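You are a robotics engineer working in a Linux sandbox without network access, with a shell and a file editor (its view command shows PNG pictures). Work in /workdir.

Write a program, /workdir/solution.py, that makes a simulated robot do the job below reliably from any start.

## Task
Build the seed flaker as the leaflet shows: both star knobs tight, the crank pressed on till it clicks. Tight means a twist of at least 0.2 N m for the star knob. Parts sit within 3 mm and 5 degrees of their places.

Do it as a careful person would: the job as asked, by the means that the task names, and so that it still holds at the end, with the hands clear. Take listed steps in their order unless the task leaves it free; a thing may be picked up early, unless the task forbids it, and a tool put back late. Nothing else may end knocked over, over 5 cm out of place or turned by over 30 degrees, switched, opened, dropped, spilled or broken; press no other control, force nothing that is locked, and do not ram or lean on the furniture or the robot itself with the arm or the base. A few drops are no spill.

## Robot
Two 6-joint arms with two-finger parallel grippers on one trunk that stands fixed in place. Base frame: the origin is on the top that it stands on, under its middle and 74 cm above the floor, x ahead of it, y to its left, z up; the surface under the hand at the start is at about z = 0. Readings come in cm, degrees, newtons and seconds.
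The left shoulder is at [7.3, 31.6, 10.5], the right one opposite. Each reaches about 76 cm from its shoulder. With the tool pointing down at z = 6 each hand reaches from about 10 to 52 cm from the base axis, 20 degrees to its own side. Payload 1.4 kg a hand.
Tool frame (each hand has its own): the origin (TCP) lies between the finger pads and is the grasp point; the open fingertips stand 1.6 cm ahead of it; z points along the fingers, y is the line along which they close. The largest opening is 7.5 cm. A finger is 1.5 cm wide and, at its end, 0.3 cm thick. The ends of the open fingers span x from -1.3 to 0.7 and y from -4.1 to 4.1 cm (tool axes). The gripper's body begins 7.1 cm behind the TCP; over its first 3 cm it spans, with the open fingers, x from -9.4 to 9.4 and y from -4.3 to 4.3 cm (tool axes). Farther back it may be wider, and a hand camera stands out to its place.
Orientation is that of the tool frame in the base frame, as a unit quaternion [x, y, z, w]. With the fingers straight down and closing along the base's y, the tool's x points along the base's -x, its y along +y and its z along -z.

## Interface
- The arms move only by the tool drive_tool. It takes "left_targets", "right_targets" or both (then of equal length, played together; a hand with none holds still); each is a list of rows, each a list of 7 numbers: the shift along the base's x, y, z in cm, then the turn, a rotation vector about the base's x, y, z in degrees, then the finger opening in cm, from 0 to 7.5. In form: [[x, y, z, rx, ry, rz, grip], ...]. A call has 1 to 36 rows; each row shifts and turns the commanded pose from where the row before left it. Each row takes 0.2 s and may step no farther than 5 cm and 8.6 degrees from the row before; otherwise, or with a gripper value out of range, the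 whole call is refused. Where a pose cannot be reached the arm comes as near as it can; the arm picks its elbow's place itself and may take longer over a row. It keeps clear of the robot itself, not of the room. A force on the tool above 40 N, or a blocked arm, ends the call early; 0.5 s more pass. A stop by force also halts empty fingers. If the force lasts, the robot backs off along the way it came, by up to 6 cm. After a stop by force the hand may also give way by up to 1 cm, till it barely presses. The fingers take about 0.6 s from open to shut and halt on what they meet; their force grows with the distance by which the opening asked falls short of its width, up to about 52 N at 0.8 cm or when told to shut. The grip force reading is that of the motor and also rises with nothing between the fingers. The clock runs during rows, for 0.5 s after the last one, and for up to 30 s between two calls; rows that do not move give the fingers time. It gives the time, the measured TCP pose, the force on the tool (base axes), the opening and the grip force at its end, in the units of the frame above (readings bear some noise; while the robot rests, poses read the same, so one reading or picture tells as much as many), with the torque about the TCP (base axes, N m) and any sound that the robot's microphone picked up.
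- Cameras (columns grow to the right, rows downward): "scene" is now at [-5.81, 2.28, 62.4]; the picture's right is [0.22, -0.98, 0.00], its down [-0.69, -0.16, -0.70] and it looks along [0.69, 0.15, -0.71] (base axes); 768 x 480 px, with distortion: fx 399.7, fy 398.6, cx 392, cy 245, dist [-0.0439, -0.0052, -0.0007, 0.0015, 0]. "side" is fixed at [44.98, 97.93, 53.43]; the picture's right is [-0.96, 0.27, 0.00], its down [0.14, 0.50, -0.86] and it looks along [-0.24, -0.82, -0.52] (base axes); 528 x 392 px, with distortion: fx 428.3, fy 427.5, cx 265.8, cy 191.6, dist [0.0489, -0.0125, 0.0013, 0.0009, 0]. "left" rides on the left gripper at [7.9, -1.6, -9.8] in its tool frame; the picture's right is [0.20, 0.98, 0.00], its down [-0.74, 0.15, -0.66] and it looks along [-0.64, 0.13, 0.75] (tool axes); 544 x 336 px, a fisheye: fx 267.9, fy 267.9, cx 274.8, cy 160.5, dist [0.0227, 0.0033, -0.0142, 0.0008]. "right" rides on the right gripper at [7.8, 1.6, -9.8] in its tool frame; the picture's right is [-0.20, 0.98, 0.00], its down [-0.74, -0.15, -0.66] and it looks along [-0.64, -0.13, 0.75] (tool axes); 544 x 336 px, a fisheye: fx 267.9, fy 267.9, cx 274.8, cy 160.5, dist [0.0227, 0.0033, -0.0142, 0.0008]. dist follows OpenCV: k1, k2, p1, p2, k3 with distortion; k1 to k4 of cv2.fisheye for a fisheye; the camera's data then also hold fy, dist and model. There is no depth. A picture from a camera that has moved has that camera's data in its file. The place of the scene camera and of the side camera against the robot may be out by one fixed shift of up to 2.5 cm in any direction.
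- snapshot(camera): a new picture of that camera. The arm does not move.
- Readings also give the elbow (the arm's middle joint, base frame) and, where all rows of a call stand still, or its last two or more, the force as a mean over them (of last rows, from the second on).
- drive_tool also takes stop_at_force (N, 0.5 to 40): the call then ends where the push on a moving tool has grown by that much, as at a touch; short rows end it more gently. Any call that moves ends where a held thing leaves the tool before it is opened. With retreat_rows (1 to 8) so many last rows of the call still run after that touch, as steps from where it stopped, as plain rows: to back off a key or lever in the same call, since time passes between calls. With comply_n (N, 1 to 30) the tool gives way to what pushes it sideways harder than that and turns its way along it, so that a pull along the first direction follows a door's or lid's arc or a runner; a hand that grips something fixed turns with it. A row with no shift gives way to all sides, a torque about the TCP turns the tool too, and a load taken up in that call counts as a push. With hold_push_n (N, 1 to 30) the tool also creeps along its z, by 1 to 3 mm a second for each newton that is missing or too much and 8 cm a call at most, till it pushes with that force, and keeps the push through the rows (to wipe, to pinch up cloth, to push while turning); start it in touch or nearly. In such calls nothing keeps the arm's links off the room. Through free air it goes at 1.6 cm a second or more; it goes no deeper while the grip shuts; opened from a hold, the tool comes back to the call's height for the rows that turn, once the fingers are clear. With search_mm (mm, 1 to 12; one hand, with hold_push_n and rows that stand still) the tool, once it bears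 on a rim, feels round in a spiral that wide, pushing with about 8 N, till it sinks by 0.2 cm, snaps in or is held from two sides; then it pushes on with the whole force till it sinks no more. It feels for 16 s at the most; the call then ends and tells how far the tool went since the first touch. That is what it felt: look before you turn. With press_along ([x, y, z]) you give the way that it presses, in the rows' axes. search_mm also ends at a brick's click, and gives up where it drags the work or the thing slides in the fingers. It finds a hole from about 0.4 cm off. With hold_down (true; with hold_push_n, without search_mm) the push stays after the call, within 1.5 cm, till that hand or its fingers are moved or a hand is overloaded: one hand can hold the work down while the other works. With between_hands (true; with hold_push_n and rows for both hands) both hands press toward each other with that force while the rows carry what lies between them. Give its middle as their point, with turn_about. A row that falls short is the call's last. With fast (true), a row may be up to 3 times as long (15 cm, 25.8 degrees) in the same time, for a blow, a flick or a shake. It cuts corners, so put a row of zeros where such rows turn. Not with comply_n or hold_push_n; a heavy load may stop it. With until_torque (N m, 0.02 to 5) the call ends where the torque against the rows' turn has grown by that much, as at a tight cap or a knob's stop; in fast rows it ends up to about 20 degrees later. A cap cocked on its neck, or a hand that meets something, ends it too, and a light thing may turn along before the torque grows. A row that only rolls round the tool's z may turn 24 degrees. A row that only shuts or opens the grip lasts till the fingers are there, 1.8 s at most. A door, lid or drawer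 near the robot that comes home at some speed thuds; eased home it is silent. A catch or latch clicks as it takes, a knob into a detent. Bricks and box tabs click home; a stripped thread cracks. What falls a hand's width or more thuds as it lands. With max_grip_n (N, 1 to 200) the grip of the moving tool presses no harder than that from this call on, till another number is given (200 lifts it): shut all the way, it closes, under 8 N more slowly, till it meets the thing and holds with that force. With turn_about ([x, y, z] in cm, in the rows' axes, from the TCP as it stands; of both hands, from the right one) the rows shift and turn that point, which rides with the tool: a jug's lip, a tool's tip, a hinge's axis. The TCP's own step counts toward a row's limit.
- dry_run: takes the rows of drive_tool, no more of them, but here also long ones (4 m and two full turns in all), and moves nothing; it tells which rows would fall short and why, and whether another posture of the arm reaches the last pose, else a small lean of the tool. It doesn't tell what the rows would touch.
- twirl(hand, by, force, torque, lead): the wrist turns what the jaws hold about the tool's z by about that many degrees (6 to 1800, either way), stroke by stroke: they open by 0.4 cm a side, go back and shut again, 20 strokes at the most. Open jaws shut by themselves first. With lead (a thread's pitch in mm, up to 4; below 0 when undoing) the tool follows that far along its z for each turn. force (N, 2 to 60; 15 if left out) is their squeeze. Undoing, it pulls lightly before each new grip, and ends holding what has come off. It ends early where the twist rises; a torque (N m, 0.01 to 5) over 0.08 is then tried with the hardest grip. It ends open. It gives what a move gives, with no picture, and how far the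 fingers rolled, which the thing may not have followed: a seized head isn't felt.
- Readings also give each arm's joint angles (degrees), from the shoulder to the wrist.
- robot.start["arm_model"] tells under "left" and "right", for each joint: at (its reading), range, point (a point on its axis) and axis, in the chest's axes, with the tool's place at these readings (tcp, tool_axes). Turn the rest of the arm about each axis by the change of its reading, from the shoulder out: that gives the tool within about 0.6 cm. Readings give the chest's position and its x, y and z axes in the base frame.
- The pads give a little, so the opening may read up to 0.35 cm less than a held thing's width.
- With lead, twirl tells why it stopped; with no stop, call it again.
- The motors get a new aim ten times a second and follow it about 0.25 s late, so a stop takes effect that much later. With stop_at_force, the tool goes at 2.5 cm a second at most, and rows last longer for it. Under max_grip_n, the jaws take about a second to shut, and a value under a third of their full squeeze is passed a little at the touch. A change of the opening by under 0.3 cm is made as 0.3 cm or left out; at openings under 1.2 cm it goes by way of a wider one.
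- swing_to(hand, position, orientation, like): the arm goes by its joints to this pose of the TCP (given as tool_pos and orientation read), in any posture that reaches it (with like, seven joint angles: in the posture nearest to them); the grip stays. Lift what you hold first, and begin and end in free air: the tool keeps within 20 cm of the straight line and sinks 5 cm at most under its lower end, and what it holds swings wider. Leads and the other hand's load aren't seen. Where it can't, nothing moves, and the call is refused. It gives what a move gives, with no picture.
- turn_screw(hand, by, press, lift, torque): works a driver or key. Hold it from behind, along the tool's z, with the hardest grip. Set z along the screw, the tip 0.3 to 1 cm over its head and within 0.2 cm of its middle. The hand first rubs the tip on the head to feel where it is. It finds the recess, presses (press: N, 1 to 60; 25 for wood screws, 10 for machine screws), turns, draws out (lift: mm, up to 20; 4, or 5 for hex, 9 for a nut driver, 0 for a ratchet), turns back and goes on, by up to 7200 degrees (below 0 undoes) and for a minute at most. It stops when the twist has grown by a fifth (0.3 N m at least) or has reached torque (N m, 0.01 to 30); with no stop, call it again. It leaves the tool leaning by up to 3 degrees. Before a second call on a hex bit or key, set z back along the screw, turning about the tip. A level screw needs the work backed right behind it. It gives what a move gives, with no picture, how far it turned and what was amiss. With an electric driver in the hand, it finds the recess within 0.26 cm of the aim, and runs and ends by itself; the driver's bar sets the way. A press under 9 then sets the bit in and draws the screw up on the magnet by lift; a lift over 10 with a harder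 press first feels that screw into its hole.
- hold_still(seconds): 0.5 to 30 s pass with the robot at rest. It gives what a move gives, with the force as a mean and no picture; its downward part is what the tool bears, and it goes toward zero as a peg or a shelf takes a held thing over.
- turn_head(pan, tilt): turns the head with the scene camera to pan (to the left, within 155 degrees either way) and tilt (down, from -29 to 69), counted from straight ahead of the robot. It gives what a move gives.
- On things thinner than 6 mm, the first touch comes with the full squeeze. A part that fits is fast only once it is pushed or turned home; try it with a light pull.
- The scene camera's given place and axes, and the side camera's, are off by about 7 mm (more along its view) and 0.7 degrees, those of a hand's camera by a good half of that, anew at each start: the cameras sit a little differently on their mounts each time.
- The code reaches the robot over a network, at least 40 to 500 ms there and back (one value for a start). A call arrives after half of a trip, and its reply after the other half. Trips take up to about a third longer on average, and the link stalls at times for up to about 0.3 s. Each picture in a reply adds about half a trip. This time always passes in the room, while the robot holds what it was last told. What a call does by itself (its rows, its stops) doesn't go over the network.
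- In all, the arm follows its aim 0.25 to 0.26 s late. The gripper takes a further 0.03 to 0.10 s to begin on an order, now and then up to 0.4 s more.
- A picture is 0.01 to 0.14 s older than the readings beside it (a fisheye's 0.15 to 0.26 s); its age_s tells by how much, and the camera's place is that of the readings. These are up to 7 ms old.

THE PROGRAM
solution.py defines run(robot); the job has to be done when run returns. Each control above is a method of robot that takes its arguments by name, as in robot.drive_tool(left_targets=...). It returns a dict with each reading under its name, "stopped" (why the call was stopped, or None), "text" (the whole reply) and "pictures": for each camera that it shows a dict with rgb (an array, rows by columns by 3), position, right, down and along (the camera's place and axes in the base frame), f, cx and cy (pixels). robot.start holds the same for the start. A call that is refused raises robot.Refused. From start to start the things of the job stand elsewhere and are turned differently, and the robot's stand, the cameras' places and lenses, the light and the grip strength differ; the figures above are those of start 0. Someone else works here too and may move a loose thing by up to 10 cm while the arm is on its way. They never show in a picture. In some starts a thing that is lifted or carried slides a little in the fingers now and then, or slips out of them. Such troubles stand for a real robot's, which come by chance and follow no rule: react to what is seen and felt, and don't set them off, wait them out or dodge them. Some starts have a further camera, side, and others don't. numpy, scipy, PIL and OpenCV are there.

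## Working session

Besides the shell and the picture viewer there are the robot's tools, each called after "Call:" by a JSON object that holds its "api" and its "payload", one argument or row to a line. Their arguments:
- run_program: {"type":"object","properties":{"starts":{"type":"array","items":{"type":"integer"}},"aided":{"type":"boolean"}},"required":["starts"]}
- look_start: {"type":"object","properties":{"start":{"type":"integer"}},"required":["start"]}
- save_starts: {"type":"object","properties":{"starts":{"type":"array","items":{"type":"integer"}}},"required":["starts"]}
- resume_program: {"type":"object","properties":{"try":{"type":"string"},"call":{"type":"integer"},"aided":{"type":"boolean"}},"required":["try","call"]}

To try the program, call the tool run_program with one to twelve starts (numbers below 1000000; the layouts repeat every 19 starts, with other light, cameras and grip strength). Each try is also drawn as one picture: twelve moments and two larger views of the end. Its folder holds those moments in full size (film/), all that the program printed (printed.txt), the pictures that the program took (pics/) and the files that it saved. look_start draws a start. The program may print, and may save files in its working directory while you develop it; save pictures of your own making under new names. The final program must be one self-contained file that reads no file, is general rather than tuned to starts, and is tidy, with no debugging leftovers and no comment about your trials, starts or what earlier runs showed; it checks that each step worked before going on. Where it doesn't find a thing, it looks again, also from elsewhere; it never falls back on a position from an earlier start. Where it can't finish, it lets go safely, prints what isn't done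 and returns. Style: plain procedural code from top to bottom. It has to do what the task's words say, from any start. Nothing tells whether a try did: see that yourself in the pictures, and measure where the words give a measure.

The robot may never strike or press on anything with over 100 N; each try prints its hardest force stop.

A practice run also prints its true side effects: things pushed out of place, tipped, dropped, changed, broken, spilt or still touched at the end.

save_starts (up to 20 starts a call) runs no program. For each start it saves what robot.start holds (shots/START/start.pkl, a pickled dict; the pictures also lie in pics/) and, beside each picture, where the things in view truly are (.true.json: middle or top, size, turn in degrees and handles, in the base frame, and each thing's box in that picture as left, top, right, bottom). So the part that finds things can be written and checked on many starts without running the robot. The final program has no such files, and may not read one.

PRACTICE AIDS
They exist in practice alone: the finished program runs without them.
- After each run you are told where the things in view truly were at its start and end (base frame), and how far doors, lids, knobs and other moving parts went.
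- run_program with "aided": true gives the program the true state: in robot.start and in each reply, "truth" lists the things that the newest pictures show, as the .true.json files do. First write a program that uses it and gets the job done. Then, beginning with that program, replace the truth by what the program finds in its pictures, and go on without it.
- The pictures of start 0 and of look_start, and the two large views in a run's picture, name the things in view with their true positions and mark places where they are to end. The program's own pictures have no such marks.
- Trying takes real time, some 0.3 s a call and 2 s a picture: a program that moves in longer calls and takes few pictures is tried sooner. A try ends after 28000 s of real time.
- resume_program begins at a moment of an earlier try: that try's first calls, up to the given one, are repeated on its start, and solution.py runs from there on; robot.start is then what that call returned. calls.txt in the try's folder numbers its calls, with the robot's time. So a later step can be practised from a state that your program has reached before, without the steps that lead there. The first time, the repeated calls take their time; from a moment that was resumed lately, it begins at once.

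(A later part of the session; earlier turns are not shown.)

```bash
cd /workdir && cat src/50*.py src/60*.py src/70*.py
```

```text
# ------------------------------------------------------------------------------------------ moving
# Goals are motor angles. The joints trail their aims by an amount that is learnt on the way, and
# they stop at the same place only when they come in the same way: that is what settle is for.

BACK_OFF = np.array([1.8, -1.8, -1.8, 1.8, 1.8, 1.8])
EASING = (1, 1, 0.5, 0.25, 0.12, 0.06, 0.025, 0, 0)
FRICTION = np.array([0.25, 0.5, 0.35, 0.35, 0.35, 0.25])
STIFFNESS = np.array([1.4, 1.4, 1.4, 0.175, 0.175, 0.175])
PITCH = np.array([0, 1, 1, 1, 0, 0])
MAST = np.array([[0, 0, z, 6.5] for z in range(0, 60, 7)], float)


def other(hand):
    return HANDS[hand == "left"]


def rows_to(arm, aims):
    rows = []
    for aim in aims:
        step = np.concatenate([aim[:3, 3] - arm.aim[:3, 3], turn_of(aim[:3, :3] @ arm.aim[:3, :3].T)])
        count = int(max(norm(step[:3]) / 4.9, norm(step[3:]) / 8.5)) + 1
        rows += [[float(x) for x in step / count] + [float(arm.grip)]] * count
        arm.aim = aim
    return rows


def drive(hand, aims, **options):
    """Sends the tool through these aims, a row each; tells why it stopped, or None."""
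    arm = WORLD.arms[hand]
    rows = rows_to(arm, aims)
    for first in range(0, len(rows), 36):
        reply = note(WORLD.robot.drive_tool(**{hand + "_targets": rows[first:first + 36]}, **options))
        stopped = reply["stopped"] or next((key for key in reply if "out of reach" in key), None)
        if stopped:
            arm.aim, arm.planned = read_tool(reply, hand), arm.q
            return stopped
    return None


def play(hand, path, **options):
    """Runs through these motor angles; a joint that turns against the way it settles gets its friction's worth more."""
    arm, aims = WORLD.arms[hand], []
    for q in path:
        arm.course = np.where(np.abs(q - arm.planned) > 0.02, np.sign(q - arm.planned) + np.sign(BACK_OFF), arm.course)
        arm.planned = q
        aims.append(chain(arm, q - arm.lag + arm.course * FRICTION)[0])
    return drive(hand, aims, **options)


def set_grip(hand, width, **options):
    arm = WORLD.arms[hand]
    arm.grip = float(np.clip(width, 0, 7.5))
    drive(hand, [arm.aim], **options)
    return arm.width


def surroundings(hand, skip=(), other_at=None):
    """What that hand has to keep clear of: the parts, and the other arm as it stands or at given angles."""
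    skip = set(skip) | {WORLD.arms[hand].holds}
    bodies = [(shape_of(name), pose(name), 0) for name in sorted(WORLD.found - skip)] + WORLD.unknown
    balls = [MAST]
    for q in [WORLD.arms[other(hand)].q] if other_at is None else other_at:
        bodies += [(shape, T, 1.0) for shape, T in gripper_bodies(true_tool(other(hand), q), WORLD.arms[other(hand)].width)]
        balls.append(link_balls(other(hand), q))
    middles = np.array([apply(T, shape["middle"]) for shape, T, _ in bodies]).reshape(-1, 3)
    return bodies, middles, np.array([shape["radius"] for shape, _, _ in bodies]), np.vstack(balls)


def room_at(points):
    """How far points are from what stands round the trays: leaflet, jars, wall, wall shelf and cloth."""
    rear = max([tray.T[0, 3] + tray.half[0] for tray in WORLD.trays], default=55)
    right = min([tray.T[1, 3] - tray.half[1] for tray in WORLD.trays], default=-25)
    x, y, z = (points - (rear, right, 0)).T
    return np.min([1 + 0.45 * z - x, 7 - x, y + 26, np.maximum(x + 42, 50 - z), np.maximum(y + 6, z - 6)], axis=0)


def clearance(hand, q, around, width=None, load=None):
    """The least room that the arm and its load (shape, pose in the tool) have at these motor angles."""
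    bodies, middles, radii, balls = around
    tool, links = true_tool(hand, q), link_balls(hand, q)
    own = gripper_bodies(tool, WORLD.arms[hand].width if width is None else width)
    own += [(load[0], tool @ load[1])] if load else []
    room = min(4, (norm(links[:, None, :3] - balls[:, :3], axis=2) - links[:, 3:] - balls[:, 3]).min(),
               (np.minimum(links[5:, 2], room_at(links[5:, :3])) - links[5:, 3]).min())
    for i in np.nonzero((norm(links[5:, None, :3] - middles, axis=2) - links[5:, 3:] - radii).min(0) < room)[0]:
        shape, T, _ = bodies[i]
        room = min(room, (distance_to(shape, apply(inv(T), links[5:, :3])) - links[5:, 3]).min() + 1)
    near = np.vstack([balls, links[:4]])
    for shape, T in own:
        points = apply(T, shape["points"])
        room = min(room, (points[:, 2] - floor_under(points) * (3 if load else 1)).min(), room_at(points).min(),
                   (distance_to(shape, apply(inv(T), near[:, :3])) - near[:, 3]).min() + 1)
        for i in np.nonzero(norm(middles - apply(T, shape["middle"]), axis=1) - radii - shape["radius"] < room)[0]:
            room = min(room, gap(shape, T, *bodies[i][:2]) - bodies[i][2])
    return room


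def load_of(hand):
    name = WORLD.arms[hand].holds
    return name and (shape_of(name), relative(name, hand))


def sweep(hand, a, b):
    """About how far any point of the hand or its load goes from a to b."""
    arm = WORLD.arms[hand]
    A, B = chain(arm, a)[0], chain(arm, b)[0]
    return norm(A[:3, 3] - B[:3, 3]) + 0.2 * norm(turn_of(inv(A) @ B)) + 0.03 * norm(a - b)


def route(hand, goal, around):
    """Motor angles to go through on a clear way to goal: a road map whose roads are checked as needed."""
    start, load, dice = WORLD.arms[hand].q, load_of(hand), WORLD.dice
    stops = [start, goal]
    rooms = [clearance(hand, q, around, load=load) for q in stops]

    def passable(i, j, need):
        length, done = sweep(hand, stops[i], stops[j]) + 1e-6, min(max(rooms[i] - 0.5, 0.7), 3)
        while done < length:
            room = clearance(hand, stops[i] + (stops[j] - stops[i]) * done / length, around, load=load)
            ease_off = 0.12 * (need - 1) * np.array([done, length - done]) - 0.3 / need
            if room < min(need, *(np.array([rooms[i], rooms[j]]) + ease_off)):
                return False
            done += max(0.8, room)
        return True

    verdicts = {}
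    for extra, need in ((0, 2.0), (25, 2.0), (40, 1.8), (80, 1.4), (160, 1.0)):
        verdicts = {road: clear for road, clear in verdicts.items() if clear or need == 2}
        for i in range(extra):
            if i % 4:
                q = start + (goal - start) * np.clip(dice.uniform(-0.5, 1.5), 0, 1)
                q = q + dice.uniform(0.2, 1.3) * dice.normal((0, -14, -14, 5, 0, 0), (12, 12, 14, 14, 6, 12))
            else:
                away = dice.uniform(0, 8, 2)
                q = motors_for(hand, at(z=away[0]) @ true_tool(hand, stops[i % 8 // 4]) @ at(z=-away[1] * (i % 3 > 0)))
            room = clearance(hand, q, around, load=load) if joint_margin(hand, q) > 2 else 0
            if room > need:
                stops.append(q)
                rooms.append(room)
        costs = norm((np.array(stops)[:, None] - np.array(stops)) * (1, 1, 1, 0.7, 0.7, 0.5), axis=2) + 5
        while True:
            for road in (road for road, clear in verdicts.items() if not clear):
                costs[road] = costs[road[::-1]] = 0
            before = dijkstra(costs, indices=1, return_predecessors=True)[1]
            if before[0] < 0:
                break
            way = [0]
            while way[-1] != 1:
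                way.append(before[way[-1]])
            for road in zip(way, way[1:]):
                if road not in verdicts:
                    verdicts[road] = passable(*road, need)
                if not verdicts[road]:
                    break
            else:
                return [stops[i] for i in way]
    raise Trouble(f"the {hand} arm finds no clear way")


def paced(hand, stops):
    """Rows along the stops that start and end gently."""
    arm, path = WORLD.arms[hand], []
    for a, b in zip(stops, stops[1:]):
        poses = [chain(arm, a + (b - a) * s)[0] for s in np.linspace(0, 1, 5)]
        steps = np.array([twist_of(inv(A) @ B) for A, B in zip(poses, poses[1:])])
        count = int(4 * max(norm(steps[:, :3], axis=1).max() / 3.5, norm(steps[:, 3:], axis=1).max() / 7.8)) + 1
        shares = np.r_[0.4, np.arange(count) + 1, count + 0.6, count + 0.8] / (count + 0.8)
        path += [a + (b - a) * s for s in shares]
    return path


def travel(hand, goal, skip=(), exact=False):
    """Goes to these motor angles by a clear way; exact settles there."""
    end = goal + BACK_OFF if exact else goal
    if WORLD.arms[other(hand)].holds is None and (clearance(hand, end, surroundings(hand, WORLD.found), load=load_of(hand))
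                                                  < clearance(hand, end, surroundings(hand, WORLD.found, []), load=load_of(hand)) - 1):
        park(other(hand))
    path = paced(hand, route(hand, end, surroundings(hand, skip)))
    if exact:
        return settle(hand, goal, path)
    stopped = play(hand, path + [goal])
    if stopped:
        raise Trouble(f"the {hand} arm was stopped on its way: {stopped}")


def settle(hand, goal, lead_in=(), moving=np.ones(6), back=BACK_OFF):
    """Comes to rest at these motor angles, always from the same side, and learns how far the joints trail."""
    arm = WORLD.arms[hand]
    goal = np.where(moving, goal, arm.planned)
    stopped = play(hand, list(lead_in) + [goal + back * moving * share for share in EASING[bool(len(lead_in)):]])
    if stopped:
        raise Trouble(f"the {hand} arm was stopped on its way: {stopped}")
    miss = (arm.q - goal) * moving
    arm.lag = np.clip(arm.lag + miss - np.clip(miss * 0.55, -0.13, 0.13), -4, 4)


def reach(hand, tool):
    q = motors_for(hand, tool)
    if joint_margin(hand, q) < 0.3:
        raise Trouble(f"the {hand} arm can't reach")
    return q


def straight(hand, A, B, step=1.0):
    """Motor angles along the straight line from one tool pose to another."""
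    change = twist_of(inv(A) @ B)
    count = int(max(norm(change[:3]) / step, norm(change[3:]) / 4)) + 1
    return [reach(hand, between(A, B, (i + 1) / count)) for i in range(count)]


def shift(hand, by, step=1.0, **options):
    """Moves the tool straight by so much; tells why it stopped, or None."""
    path = straight(hand, pose(hand), frame(by) @ pose(hand), step)
    return play(hand, path + path[-1:], **options)


def park(hand):
    """Swings the arm to its own side, out of the cameras' way."""
    azimuth, out, height = (112, 42, 17) if hand == "left" else (-20, 22, 20)
    place = WORLD.arms[hand].points[0] * (1, 1, 0) + heading(azimuth) * out + height * UP
    travel(hand, motors_for(hand, tool_at(place, azimuth, 25)))
# ----------------------------------------------------------------------------------------- looking

def viewpoint(hand, targets, around, aside=(), distances=(20, 34), covers=None, tries=120):
    """Motor angles from which the hand's camera sees most of each group of target points.

    Views that differ from those out of the places in aside are preferred.
    """
    arm = WORLD.arms[hand]
    lens = arm.lens
    middle, mount = np.mean([points.mean(0) for points in targets], axis=0), relative(hand + " eye", hand)
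    bodies, balls = covers or (part_screens(), NOTHING[1])
    views = []
    for i in range(tries * 6):
        turn, down, pitch, roll = WORLD.dice.uniform((-85, 12, -22, -20), (85, 70, 3, 20))
        camera = at(*middle, bearing(middle - arm.points[0]) + turn) @ turned(y=90 + down) @ turned(z=90 + roll)
        camera = camera @ at(z=-WORLD.dice.uniform(*distances)) @ turned(x=pitch) @ turned(y=WORLD.dice.uniform(-18, 18))
        q = arm.q if i == 0 else motors_for(hand, camera @ inv(mount))
        if joint_margin(hand, q) < 3:
            continue
        tool = true_tool(hand, q)
        camera = tool @ mount
        fingers = [(shape, T, 0.3) for shape, T in gripper_bodies(tool, 7.5)[:2]]
        shares = [(in_view(lens, to_pixels(lens, apply(inv(camera), points)) * 1.1 - (27, 14))
                   & unhidden(points, camera[:3, 3], (bodies + fingers, balls))).mean() for points in targets]
        ray = (middle - camera[:3, 3]) / norm(middle - camera[:3, 3])
        novelty = min([norm(np.cross(ray, middle - place)) / norm(middle - place) for place in aside], default=1)
        merit = np.prod(np.add(shares, 0.02)) ** (1 / len(shares)) * (0.25 + novelty) / np.sqrt(norm(middle - camera[:3, 3]))
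        views.append((merit * (1.25 if i == 0 else 1), q))
        if len(views) >= tries:
            break
    for _, q in sorted(views, key=lambda view: -view[0]):
        if clearance(hand, q, around, 7.5) > 2.5:
            return q
    return None


def go_and_look(hand, targets, aside=(), distances=(20, 34)):
    """A picture of the target points from a good place, or None if there is none."""
    q = viewpoint(hand, targets, surroundings(hand), aside, distances)
    if q is None:
        return None
    WORLD.arms[hand].grip = 7.5
    travel(hand, q)
    return take(hand)


def area_points(middle, half):
    return corners(*(np.linspace(m + 2 - h, m + h - 2, 7) for m, h in zip(middle, half)), (1, 4))


def keep_off(middle, half, height):
    """Keeps the arms out of a box in which parts may stand unseen."""
    shape = new_shape()
    add_solid(shape, corners(*((-h, h) for h in half), (0, height)), None)
    WORLD.unknown.append((finished(shape), at(*middle), 0))


def bench():
    """The middle and the half sides of the area that the trays span, with a strip in front of them."""
    low = np.min([tray.T[:2, 3] - tray.half for tray in WORLD.trays], axis=0) - (7, 1)
    high = np.max([tray.T[:2, 3] + tray.half for tray in WORLD.trays], axis=0) + 1
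    return (low + high) / 2, (high - low) / 2


def survey():
    """Finds the trays and all parts, and learns the errors of the arms and of their cameras on the way."""
    WORLD.found, WORLD.unknown = set(), []
    for hand in HANDS:
        park(hand)
    for pan, tilt in ((20, 54), (28, 48), (10, 50)):
        note(WORLD.robot.turn_head(pan=pan, tilt=tilt))
        scene = take("scene")
        WORLD.trays = find_trays(scene)
        if len(WORLD.trays) == 2 and search([scene], "foot", *bench()):
            break
    else:
        raise Trouble("the foot and the two trays are not in sight")
    for name in PARTS[1:]:
        if kind_of(name) not in ("side", "long", "short", "panel", "crank"):
            search([scene], name, *bench())
    for tray in WORLD.trays:
        keep_off(tray.T[:2, 3], tray.half, 14.5)
    pictures, votes = [], {name: 0 for name in PARTS}
    for hand, tray in zip(HANDS, WORLD.trays):
        foot, places = apply(pose("foot"), SHAPES["foot"]["edges"][::8, :3]) + 0.1 * UP, []
        for targets in ([[foot]] if hand == "left" else []) + [[area_points(tray.T[:2, 3], tray.half)]] * 3:
            picture = go_and_look(hand, targets, places, (26, 42))
            if picture is not None:
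                track_fingers(picture)
                for name, seen in track_all(picture, WORLD.found).items():
                    votes[name] += {True: 1, False: -1, None: 0}[seen]
                places.append(pose(picture.eye)[:3, 3])
                pictures.append(keep(picture, len(pictures)))
        if hand == "left":
            park(hand)
    WORLD.unknown = []
    for tray in WORLD.trays:
        tray.T = at(*(pose(scene.eye) @ inv(scene.taken_from) @ tray.T)[:2, 3])
    WORLD.found -= {name for name in PARTS if votes[name] <= 0}
    for name in PARTS:
        if name not in WORLD.found:
            log("search", name, search(pictures + [scene], name, *bench()))
    if "foot" not in WORLD.found:
        raise Trouble("the foot is not in sight")
    vote = sum(label_side(picture) for picture in pictures + [scene])
    log("label", vote, votes)
    if vote < 0:
        set_node("foot", None, pose("foot") @ turned(z=180), RESTING + SLIDING * 0.2)
    WORLD.racks = [middle_of(name) for name in WORLD.found if kind_of(name) in ("side", "panel", "long", "short", "top")]


def look_for(name):
    """Searches for a part with the hands' cameras: first round where it was last, then all over the top."""
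    middle, half = bench()
    areas = [(middle_of(name)[:2], (12, 12))] if name in WORLD.nodes else []
    areas += [(middle + half * (0, share), half * (1, 0.4)) for share in (-0.66, 0.66, 0)]
    riders = set(WORLD.seats) - {name} if name == "foot" else set()
    before, tall = pose(name) if name in WORLD.nodes else at(), np.ptp(shape_of(name)["points"][:, 2]) + 1.5
    for middle, half in areas:
        hand = min(HANDS, key=lambda hand: norm(WORLD.arms[hand].points[0, :2] - middle) + 99 * bool(WORLD.arms[hand].holds))
        pictures, places = [], []
        for _ in range(3):
            keep_off(middle, half, tall)
            picture = go_and_look(hand, [area_points(middle, half)], places, (22, 40))
            WORLD.unknown = []
            if picture is None:
                continue
            track_all(picture, WORLD.found - riders)
            places.append(pose(picture.eye)[:3, 3])
            pictures.append(keep(picture, len(pictures)))
            WORLD.found -= riders
            found = len(pictures) > 1 and search(pictures, name, middle, half)
            WORLD.found |= riders
            log("look for", name, middle, found, found and twist_of(pose(name)))
            if found:
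                if name == "foot" and abs(yaw_of(inv(before) @ pose(name))) > 90:
                    set_node(name, None, pose(name) @ turned(z=180), RESTING + SLIDING * 0.2)
                return
    raise Trouble(f"the {name} is nowhere to be seen")
# ----------------------------------------------------------------------------- grasps and places

def pinches(point, azimuth, width, spare, tilts, best=20):
    """Grasps from above whose pads meet at point; spare is how much wider the fingers open for them."""
    return [SimpleNamespace(T=tool_at(point, azimuth + turn, tilt) @ at(z=-1), width=width, spare=spare,
                            cost=abs(tilt - best) / 10) for turn, tilt in product((0, 180), tilts)]


def all_round(grasps, turns):
    return [SimpleNamespace(**{**vars(grasp), "T": at(yaw=turn) @ grasp.T}) for grasp, turn in product(grasps, turns)]


CLOCK = range(0, 360, 30)
STROKE, THREAD, TIGHT = 110, 0.1, 0.34
GRASPS = {"foot": pinches((0, 0, 2.05), 90, 6.48, 1.0, (10, 20), 10),
          "side": pinches((0, 0, 9.6), 90, 1.4, 2.2, (0, 10, 20, 30), 10),
          "long": pinches((0, 0, 0.2), 0, 3.18, 1.6, (10, 20, 30)),
          "short": pinches((0, 0, 0.2), 0, 3.18, 1.6, (10, 20, 30)),
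          "block": pinches((0, 0, 2.35), 90, 2.06, 1.6, (0, 10, 20, 30), 10),
          "panel": pinches((0, 0, 4.7), 0, 0.4, 2.2, (10, 20, 30, 40)),
          "top": all_round(pinches((3.3, 0, 0.7), 90, 3.8, 1.2, (10, 20, 30))
                           + pinches((0, 3.1, 0.7), 0, 3.4, 1.2, (10, 20, 30)), (0, 180)),
          "knob": all_round(pinches((0, 0, 1.0), 0, 2.55, 2.0, (10, 16), 10), CLOCK[:6]),
          "crank": pinches((1.8, 2.8, 0.3), 90, 0.49, 1.6, (0, 15, 30)),
          "drawer": [grasp for x in (-1.6, 1.6) for grasp in pinches((x, -0.1, 2.9), 0, 1.0, 2.0, (0, 15, 30), 10)],
          "hopper": all_round(pinches((0, 3.4, 6.3), 0, 0.3, 2.2, (10, 20, 30, 40)), CLOCK),
          "lid": all_round(pinches((0, 0, 2.4), 0, 2.02, 2.2, (10, 20, 30, 40)), CLOCK[:6])}


def place(seats, holders, feelers, entry, slack=0.04, hover=0.25, way=UP, spare=1.0, short=0.0, bite=0.3):
    """Where a part belongs.

    seats: its equally good poses in the foot's frame. holders: the parts that take it.
    feelers: its points that have to go in first, and slack: how far aside they may be.
    It comes in against way, goes in from entry on, waits hover before that and is let go short of its seat,
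    by opening the fingers by spare.
    """
    return SimpleNamespace(seats=seats, holders=holders, feelers=np.array(feelers, float), entry=entry, slack=slack,
                           hover=hover, way=np.array(way, float), spare=spare, short=short, bite=bite)


def turns_of(seat, turns=(0, 180)):
    return [seat @ at(yaw=turn) for turn in turns]


def places_of_parts():
    sides, axle, middle = ["side 1", "side 2"], [(-SIDE_X, 0, 0), (SIDE_X, 0, 0)], [(0, 0, 0)]
    rear = [seat for lean in (0, 15) for seat in turns_of(at(0, NOTCH_Y, AXLE_HEIGHT) @ turned(x=lean))]
    front = [at(0, -NOTCH_Y, AXLE_HEIGHT) @ turned(x=lean) for lean in (25, 32)]
    places = {"short roller": place(rear, sides, axle, 3.92, 0.07, 1.4),
              "long roller": place(front, sides, axle, 3.92, 0.07, 1.4, spare=0.45, short=0.75),
              "top": place(turns_of(at(z=SIDE_TOP)), sides, axle, STUD_TIP - SIDE_TOP, 0.06, spare=0.8),
              "crank": place([at(6.5, -NOTCH_Y, AXLE_HEIGHT) @ turned(x=-turn) for turn in range(0, 181, 30)],
                             ["long roller"], middle, 1.5, way=(1, 0, 0)),
              "drawer": place([at(0, -4.8, FOOT_TOP)], sides, corners((-3.2, 3.2), [9.58], [0]), 9.58, 0.07, 0.4,
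                              (0, -1, 0), 0.8, 4.4),
              "hopper": place(turns_of(at(z=PLATE_TOP - 0.8), CLOCK), ["top"], middle, 0.8, 0.08),
              "lid": place(turns_of(at(z=PLATE_TOP + 5.51), CLOCK), ["hopper"], middle, 0.69, 0.08)}
    for i, s in ((1, -1), (2, 1)):
        side = f"side {i}"
        places[side] = place([at(s * SIDE_X, 0, SLOT_FLOOR, 90 + 90 * s)], ["foot"],
                             corners((-0.7, 0.7), (-4.8, 4.8), [0]), FOOT_TOP - SLOT_FLOOR)
        places[f"panel {i}"] = place(turns_of(at(0, -s * GROOVE_Y, 6.5)), sides, corners((-3.7, 3.7), [0], [0]), 6.0)
        places[f"knob {i}"] = place(turns_of(at(s * SIDE_X, 0, PLATE_TOP), CLOCK), [side], middle, STUD_TIP - PLATE_TOP, bite=-0.3)
        for j, y in ((i, NOTCH_Y), (i + 2, -NOTCH_Y)):
            places[f"block {j}"] = place(turns_of(at(s * SIDE_X, y, SIDE_TOP - 3)), [side],
                                         corners((-0.7, 0.7), (-0.5, 0.5), [0]), 3.0, spare=0.8)
    return places


PLACES = places_of_parts()


def seat_pose(name, seat):
    """Where that seat truly is, by the poses of the parts that make it up."""
    holders, points = PLACES[name].holders, apply(seat, PLACES[name].feelers)
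    nearest = [min(holders, key=lambda holder: norm(WORLD.seats[holder][:3, 3] - point)) for point in points]
    mates = np.array([apply(relative(holder, "foot") @ inv(WORLD.seats[holder]), point)
                      for holder, point in zip(nearest, points)])
    arms = (points - points.mean(0)) * (1, 1, 0)
    yaw = np.cross(arms, mates - points)[:, 2].sum() / ((arms ** 2).sum() + 1e-6) / RAD
    return pose("foot") @ at(*mates.mean(0), yaw) @ frame(-points.mean(0)) @ seat


def outward(name, distance):
    """The shift that draws a part so far out of its seat."""
    return frame(pose("foot")[:3, :3] @ PLACES[name].way * distance)


def retreat(tool, distance):
    """The shift that draws open fingers off a part, as steeply upward as they allow."""
    way = UP - tool[2, 1] * tool[:3, 1]
    return frame(way / norm(way) * distance) if tool[2, 2] < -0.5 else frame(-tool[:3, 2] * distance)


def ease(hand, tools):
    """How comfortable the least comfortable of these tool poses is for the arm; below zero if it won't do."""
    worst = 9
    for tool in tools:
        q = motors_for(hand, tool)
        if joint_margin(hand, q) < 3:
            return -1
        worst = min(worst, min(joint_margin(hand, q), 15) / 5 + min(q[2], 60) / 20 - norm(tool[:2, 3] - WORLD.arms[hand].points[0, :2]) / 15 + 5)
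    return worst


def carries(name, start, goals, hands=HANDS):
    """The ways, best first, in which a hand can take a part from start to one of the goals.

    A goal is the poses that the part goes through there, the one where it is let go first.
    """
    options, spare = [], PLACES[name].spare
    for hand, grasp in product(hands, GRASPS[kind_of(name)]):
        tool = start @ grasp.T
        taking = ease(hand, [tool, at(z=5) @ tool]) if tool[2, 2] < -0.4 else -1
        for i, goal in enumerate(goals if taking > 0 else ()):
            tools = [T @ grasp.T for T in goal]
            putting = ease(hand, tools + [retreat(tools[0], 3) @ tools[0]]) if tools[0][2, 2] < 0.1 else -1
            if putting > 0:
                options.append((grasp.cost - 0.5 * taking - putting, hand, grasp, i))
    arounds, clear = {hand: surroundings(hand, [name], []) for hand in hands}, {}
    for _, hand, grasp, i in sorted(options, key=lambda option: option[0]):
        if (hand, id(grasp)) not in clear:
            clear[hand, id(grasp)] = clearance(hand, motors_for(hand, start @ grasp.T), arounds[hand], grasp.width + grasp.spare) > 0.15
        if clear[hand, id(grasp)] and all(
                clearance(hand, motors_for(hand, T @ grasp.T), arounds[hand], grasp.width + min(spare, grasp.spare)) > 0.02
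                for T in goals[i]):
            yield hand, grasp, i


def seat_goals(name):
    spot = PLACES[name]
    goals = [[outward(name, out) @ seat_pose(name, seat) for out in (spot.short, spot.entry + 1.5)]
             for seat in spot.seats]
    return [goal + [goal[0] @ at(yaw=-STROKE)] for goal in goals] if kind_of(name) == "knob" else goals
```

```bash
cd /workdir && cat src/80*.py
```

```text
# ---------------------------------------------------------------------------------------- handling

def must(stopped, doing):
    if stopped:
        raise Trouble(f"the arm was stopped while {doing}: {stopped}")


def glance(hand, names):
    picture = take(hand)
    track_fingers(picture)
    return track_all(picture, names)


def is_held(hand):
    """Whether the part is still between the fingers; if it has slid there, its new pose is taken in."""
    arm = WORLD.arms[hand]
    if abs(arm.width - arm.grasp.width) > max(0.6, 0.3 * arm.grasp.width) or arm.width < 0.05:
        return False
    picture = take(hand)
    for _ in range(3):
        loosen(arm.holds, *slip_of(arm.holds))
        if track(picture, arm.holds):
            return True
    return arm.width > 0.25


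def move_to(hand, tool):
    """Settles the tool at a pose, by a planned way unless it is close by."""
    goal = reach(hand, tool)
    if sweep(hand, WORLD.arms[hand].q, goal) < 2.5:
        settle(hand, goal)
    else:
        travel(hand, goal, exact=True)


def go_straight(hand, tool, step=0.8, **options):
    """Moves the tool along a line and eases it in; tells why it stopped, or None."""
    path = [WORLD.arms[hand].q] + straight(hand, pose(hand), tool, step)
    return play(hand, path[1:-1] + [path[-1] + (path[-2] - path[-1]) * share for share in (0.5, 0.2, 0.06, 0, 0)], **options)


def pick(hand, name, grasp):
    """Closes the hand on the part."""
    arm, shape = WORLD.arms[hand], shape_of(name)
    arm.grip = min(7.5, grasp.width + grasp.spare + 1.5)
    height = apply(pose(name), shape["points"])[:, 2].max() - (pose(name) @ grasp.T)[2, 3] + 2.8
    for _ in range(4):
        move_to(hand, at(z=height) @ pose(name) @ grasp.T)
        if not glance(hand, [name])[name]:
            WORLD.found.discard(name)
            raise Trouble(f"the {name} isn't where it was")
        error = twist_of(inv(at(z=height) @ pose(name) @ grasp.T) @ pose(hand))
        log("over", name, error)
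        if norm(error / (0.4, 0.2, 0.4, 3, 3, 2)) < 1:
            break
    arm.grip = min(7.5, grasp.width + grasp.spare)
    must(go_straight(hand, pose(name) @ grasp.T), f"reaching for the {name}")
    error = twist_of(inv(pose(name) @ grasp.T) @ pose(hand))
    width = set_grip(hand, 0)
    log("at", name, error, width)
    if not grasp.width - 0.6 < width < grasp.width + 0.4:
        raise Trouble(f"the fingers didn't close well on the {name}")
    pads = pose(hand) @ at(z=1)
    hand_over(name, hand)
    loosen(name, (0.1, 0.3, 0.1, 2, 1.5, 2.5), pads)
    across = adjoint(inv(grasp.T @ at(z=1)))
    learn(name, hand, inv(grasp.T), across.T @ np.diag([0, 150, 0, 2, 0, 2.0]) @ across)
    arm.holds, arm.grasp, arm.empty_lag = name, grasp, arm.lag


def lift(hand, name, grasp):
    pick(hand, name, grasp)
    must(shift(hand, 3.2 * UP), f"lifting the {name}")


def let_go(hand, name, parent, spare):
    arm = WORLD.arms[hand]
    set_grip(hand, arm.width + spare + 0.15)
    hand_over(name, parent)
    arm.holds = None
    loosen(name, (0.08, 0.08, 0.1, 1, 1, 1))
    path = straight(hand, pose(hand), retreat(pose(hand), 3.2) @ pose(hand), 0.7)
    must(play(hand, path), f"leaving the {name}")
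    arm.lag = arm.empty_lag


def set_down(hand, name, spot):
    """Stands the part on the top at that pose."""
    move_to(hand, at(z=1.5) @ spot @ inv(relative(name, hand)))
    glance(hand, [name])
    move_to(hand, at(z=0.8) @ spot @ inv(relative(name, hand)))
    must(go_straight(hand, at(z=-0.4) @ spot @ inv(relative(name, hand))), f"setting down the {name}")
    log("set down", name, twist_of(inv(spot) @ pose(name)))
    rest = at(*(pose(name) @ inv(spot) @ level(spot))[:2, 3], spot[2, 3], yaw_of(pose(name) @ inv(spot))) @ frame(turn=spot[:3, :3])
    let_go(hand, name, None, 1.5)
    set_node(name, None, rest, RESTING + SLIDING * 0.25, level(rest))


def free_spots(name):
    """Poses in which the part could stand free on the top or in a tray, those between the arms first."""
    shape, rest = shape_of(name), shape_of(name)["rests"][-1]
    radius = norm(apply(rest, shape["points"])[:, :2] - apply(rest, shape["middle"])[:2], axis=1).max()
    rim = np.array([heading(angle) for angle in CLOCK]) * (radius + 1)
    points = corners(np.arange(14, 44, 2), np.arange(-30, 50, 2), [0])
    for point in sorted(points, key=lambda point: norm(point[:2] - (22, 0))):
        floors = floor_under(np.vstack([point + rim, point + rim * 0.5]))
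        if (np.ptp(floors) == 0 and all(norm(rack[:2] - point[:2]) > radius + 4.5 for rack in WORLD.racks)
                and all(distance_to(shape_of(part), apply(inv(pose(part)), [point + UP * 1.5]))[0] > radius + 2.5
                        for part in WORLD.found - {name})):
            yield [at(*point[:2], floors[0], yaw) @ rest @ frame(-shape["middle"] * (1, 1, 0))
                   for yaw in (range(0, 360, 45) if shape["period"] else [0])]


def fetch(name, goals):
    """Takes the part so that it can go to one of the goals, after changing grip on the top if need be."""
    if name not in WORLD.found:
        look_for(name)
    for _ in range(3):
        twins = [part for part in sorted(WORLD.found - set(WORLD.seats)) if kind_of(part) == kind_of(name)]
        for twin in sorted(twins, key=lambda part: norm(middle_of(part) - middle_of("foot"))):
            WORLD.nodes[name], WORLD.nodes[twin] = WORLD.nodes[twin], WORLD.nodes[name]
            for hand, grasp, i in carries(name, pose(name), goals):
                lift(hand, name, grasp)
                return hand, i
            WORLD.nodes[name], WORLD.nodes[twin] = WORLD.nodes[twin], WORLD.nodes[name]
        for spots, _ in zip(free_spots(name), range(12)):
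            spots = [spot for spot in spots if any(carries(name, spot, goals))]
            way = next(carries(name, pose(name), [[spot, at(z=3) @ spot] for spot in spots]), None)
            if way:
                lift(way[0], name, way[1])
                set_down(way[0], name, spots[way[2]])
                break
        else:
            break
    raise Trouble(f"no hand can bring the {name} to its place")


def watch(hand, name, seat, aside):
    """Moves the other hand to where its camera sees the held part and its place."""
    spot, observer = PLACES[name], other(hand)
    hold, shape = inv(relative(name, hand)), shape_of(name)
    stages = [motors_for(hand, outward(name, out) @ seat_pose(name, seat) @ hold) for out in (spot.short, spot.entry + 1.5)]
    mouth = apply(outward(name, spot.entry) @ seat_pose(name, seat), spot.feelers)
    groups = []
    for part in [name] + spot.holders:
        points = apply(pose(part), outline(shape_of(part), 30 * UP)[:, :3])
        groups.append(points[np.argsort(norm(points[:, None] - mouth, axis=2).min(1))[:80:2]])
    _, bodies, balls = robot_screens(observer)
    covers = bodies + part_screens(), balls
    q = viewpoint(observer, groups, surroundings(observer, other_at=[WORLD.arms[hand].q] + [q for q in stages if q is not None]),
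                  aside, (22, 37), covers, 200)
    if q is not None and norm(q - WORLD.arms[observer].q) > 1:
        WORLD.arms[observer].grip = 7.5
        travel(observer, q)
    aside.append(pose(observer + " eye")[:3, 3])


def site_parts(name):
    return {"foot", *PLACES[name].holders, name} | ({"side 1", "side 2", "top"} & set(WORLD.seats))


def entry_stroke(hand, name, seat):
    """The motor angles at which the held part just meets its place, and their change per cm of going in.

    Downward, the shoulder or the elbow does it alone, so that the other joints stay as they are.
    """
    spot, hold = PLACES[name], inv(relative(name, hand))
    target = outward(name, spot.entry) @ seat_pose(name, seat)
    q = reach(hand, target @ hold)
    if not spot.way[2]:
        return q, q - reach(hand, outward(name, 1) @ target @ hold)
    _, points, axes = chain(WORLD.arms[hand], q + WORLD.arms[hand].errors[:6])
    speeds = np.cross(axes, apply(target, spot.feelers.mean(0)) - points)[:4] * RAD
    inward = speeds @ outward(name, -1)[:3, 3]
    joint = np.argmax(np.abs(inward) / norm(speeds, axis=1) + 0.1 * np.abs(inward))
    return q, np.eye(6)[joint] / inward[joint]


def offsets(hand, name, seat, q):
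    """How far the feelers would be out of the seat at these motor angles, and how far aside."""
    spot, back = PLACES[name], inv(pose("foot"))
    errors = (apply(back @ true_tool(hand, q) @ relative(name, hand), spot.feelers)
              - apply(back @ seat_pose(name, seat), spot.feelers))
    out = errors @ spot.way
    return out.mean(), errors - out[:, None] * spot.way


def line_up(hand, name, seat):
    """Settles just before the place until one stroke would take the part in; gives that stroke.

    The joints that pitch and those that swing settle anew only while their share of the error is too large.
    """
    spot, arm, moving = PLACES[name], WORLD.arms[hand], np.ones(6)
    for attempt in range(9):
        q, stroke = entry_stroke(hand, name, seat)
        settle(hand, q - stroke * spot.hover, moving=moving, back=BACK_OFF if spot.way[2] else -stroke - np.sign(stroke))
        if attempt == 0:
            for camera in HANDS:
                log(glance(camera, site_parts(name)))
            q, stroke = entry_stroke(hand, name, seat)
        out = offsets(hand, name, seat, arm.q)[0] - spot.entry
        entry = arm.q + stroke * out
        errors = [np.abs(offsets(hand, name, seat, np.where(group, entry, q))[1]).max() for group in (1, PITCH, 1 - PITCH)]
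        log("line", name, "%.2f" % out, offsets(hand, name, seat, entry)[1].mean(0) * 10, np.multiply(errors, 10), moving)
        limit = spot.slack * (0.9 + 0.08 * attempt)
        if errors[0] < limit or out > spot.hover + 0.9:
            break
        bad = np.array(errors[1:]) >= min(0.75 * limit, max(errors[1:]))
        moving = np.where(PITCH, bad[0] or out < 0.08, bad[1]) | (not spot.way[2])
    return stroke * (out + 0.7) * (errors[0] < 0.25)


def come_near(hand, name, seat):
    """Settles in free air before the place; a part that goes in level comes level, and a little high."""
    if PLACES[name].way[2]:
        return move_to(hand, outward(name, PLACES[name].entry + 1.5) @ seat_pose(name, seat) @ inv(relative(name, hand)))
    q, stroke = entry_stroke(hand, name, at(z=1.3) @ seat)
    travel(hand, q - stroke * 2)
    settle(hand, q - stroke, back=-stroke - np.sign(stroke))


def enter(hand, name, seat):
    """Brings the held part to its place and starts it in."""
    spot, arm = PLACES[name], WORLD.arms[hand]
    come_near(hand, name, seat)
    seen = glance(hand, site_parts(name))
    if not seen[name] and not is_held(hand):
        raise Trouble(f"the {name} has slipped out")
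    if seen["foot"] is False and not any(seen[part] for part in set(WORLD.seats) & set(seen)):
        WORLD.found.discard("foot")
        raise Trouble("the foot isn't where it was")
    lag = arm.lag
    aside = [] if spot.way[2] else [pose(hand + " eye")[:3, 3], (outward(name, 30) @ seat_pose(name, seat))[:3, 3]]
    for attempt in range(6):
        watch(hand, name, seat, aside)
        log(glance(other(hand), site_parts(name)))
        if attempt == 0:
            watch(hand, name, seat, aside)
        stroke = line_up(hand, name, seat)
        start = arm.planned.copy()
        must(play(hand, [start + stroke * share for share in (0.2, 0.4, 0.6, 0.8, 1, 1)]), f"putting in the {name}")
        out, across = offsets(hand, name, seat, arm.q)
        log("entered", name, "%.2f" % (spot.entry - out), across.mean(0) * 10, np.sqrt(np.diag(doubt(name, spot.holders[0]))) * 10)
        if stroke.any() and spot.entry - out > spot.bite:
            return
        log(glance(other(hand), site_parts(name)))
        arm.lag = lag
        must(shift(hand, outward(name, 1.2)[:3, 3]), f"drawing back the {name}")
        loosen(name, (0.04, 0.04, 0.04, 0.5, 0.5, 0.5))
    raise Trouble(f"the {name} doesn't go in")


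def check_seat(hand, name, seat):
    """Looks at a part that was just let go in its seat, and fails unless it sits there."""
    set_node(name, "foot", inv(pose("foot")) @ seat_pose(name, seat), (0.05, 0.05, 0.05, 0.3, 0.3, 0.5))
    loosen("foot", SLIDING * 0.03)
    seen = [glance(camera, site_parts(name))[name] for camera in HANDS]
    places = [pose(camera + " eye")[:3, 3] for camera in HANDS]
    while not any(seen) and len(seen) < 4:
        picture = go_and_look(hand, [apply(pose(name), shape_of(name)["edges"][::3, :3])], places, (16, 28))
        seen.append(picture and track_all(picture, site_parts(name))[name])
        places.append(pose(hand + " eye")[:3, 3])
    miss = twist_of(inv(seat_pose(name, seat)) @ pose(name))
    log("seated", name, seen, miss, twist_of(inv(seat) @ relative(name, "foot")))
    if False in seen and not any(seen):
        WORLD.found.discard(name)
        raise Trouble(f"the {name} has left its place")
    if norm(miss[:3]) > 0.3:
        raise Trouble(f"the {name} doesn't sit right")
    WORLD.seats[name] = seat


def put(hand, name, seat):
    """Puts the held part into its seat and lets go."""
    spot, arm = PLACES[name], WORLD.arms[hand]
    enter(hand, name, seat)
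    for beyond in (0.4, 1.0):
        goal = outward(name, spot.short or -beyond) @ seat_pose(name, seat) @ inv(relative(name, hand))
        must(go_straight(hand, goal, 0.5), f"putting in the {name}")
        if offsets(hand, name, seat, arm.q)[0] > 1.6 * spot.short + 0.2:
            loosen(name, (0.1, 0.1, 0.2, 1, 1, 1))
            for camera in HANDS:
                glance(camera, site_parts(name))
        out, across = offsets(hand, name, seat, arm.q)
        log("home", name, "%.2f" % out, across.mean(0) * 10)
        if out < 1.6 * spot.short + 0.2:
            let_go(hand, name, "foot", spot.spare)
            return check_seat(hand, name, seat)
    raise Trouble(f"the {name} sticks on its way in")
```

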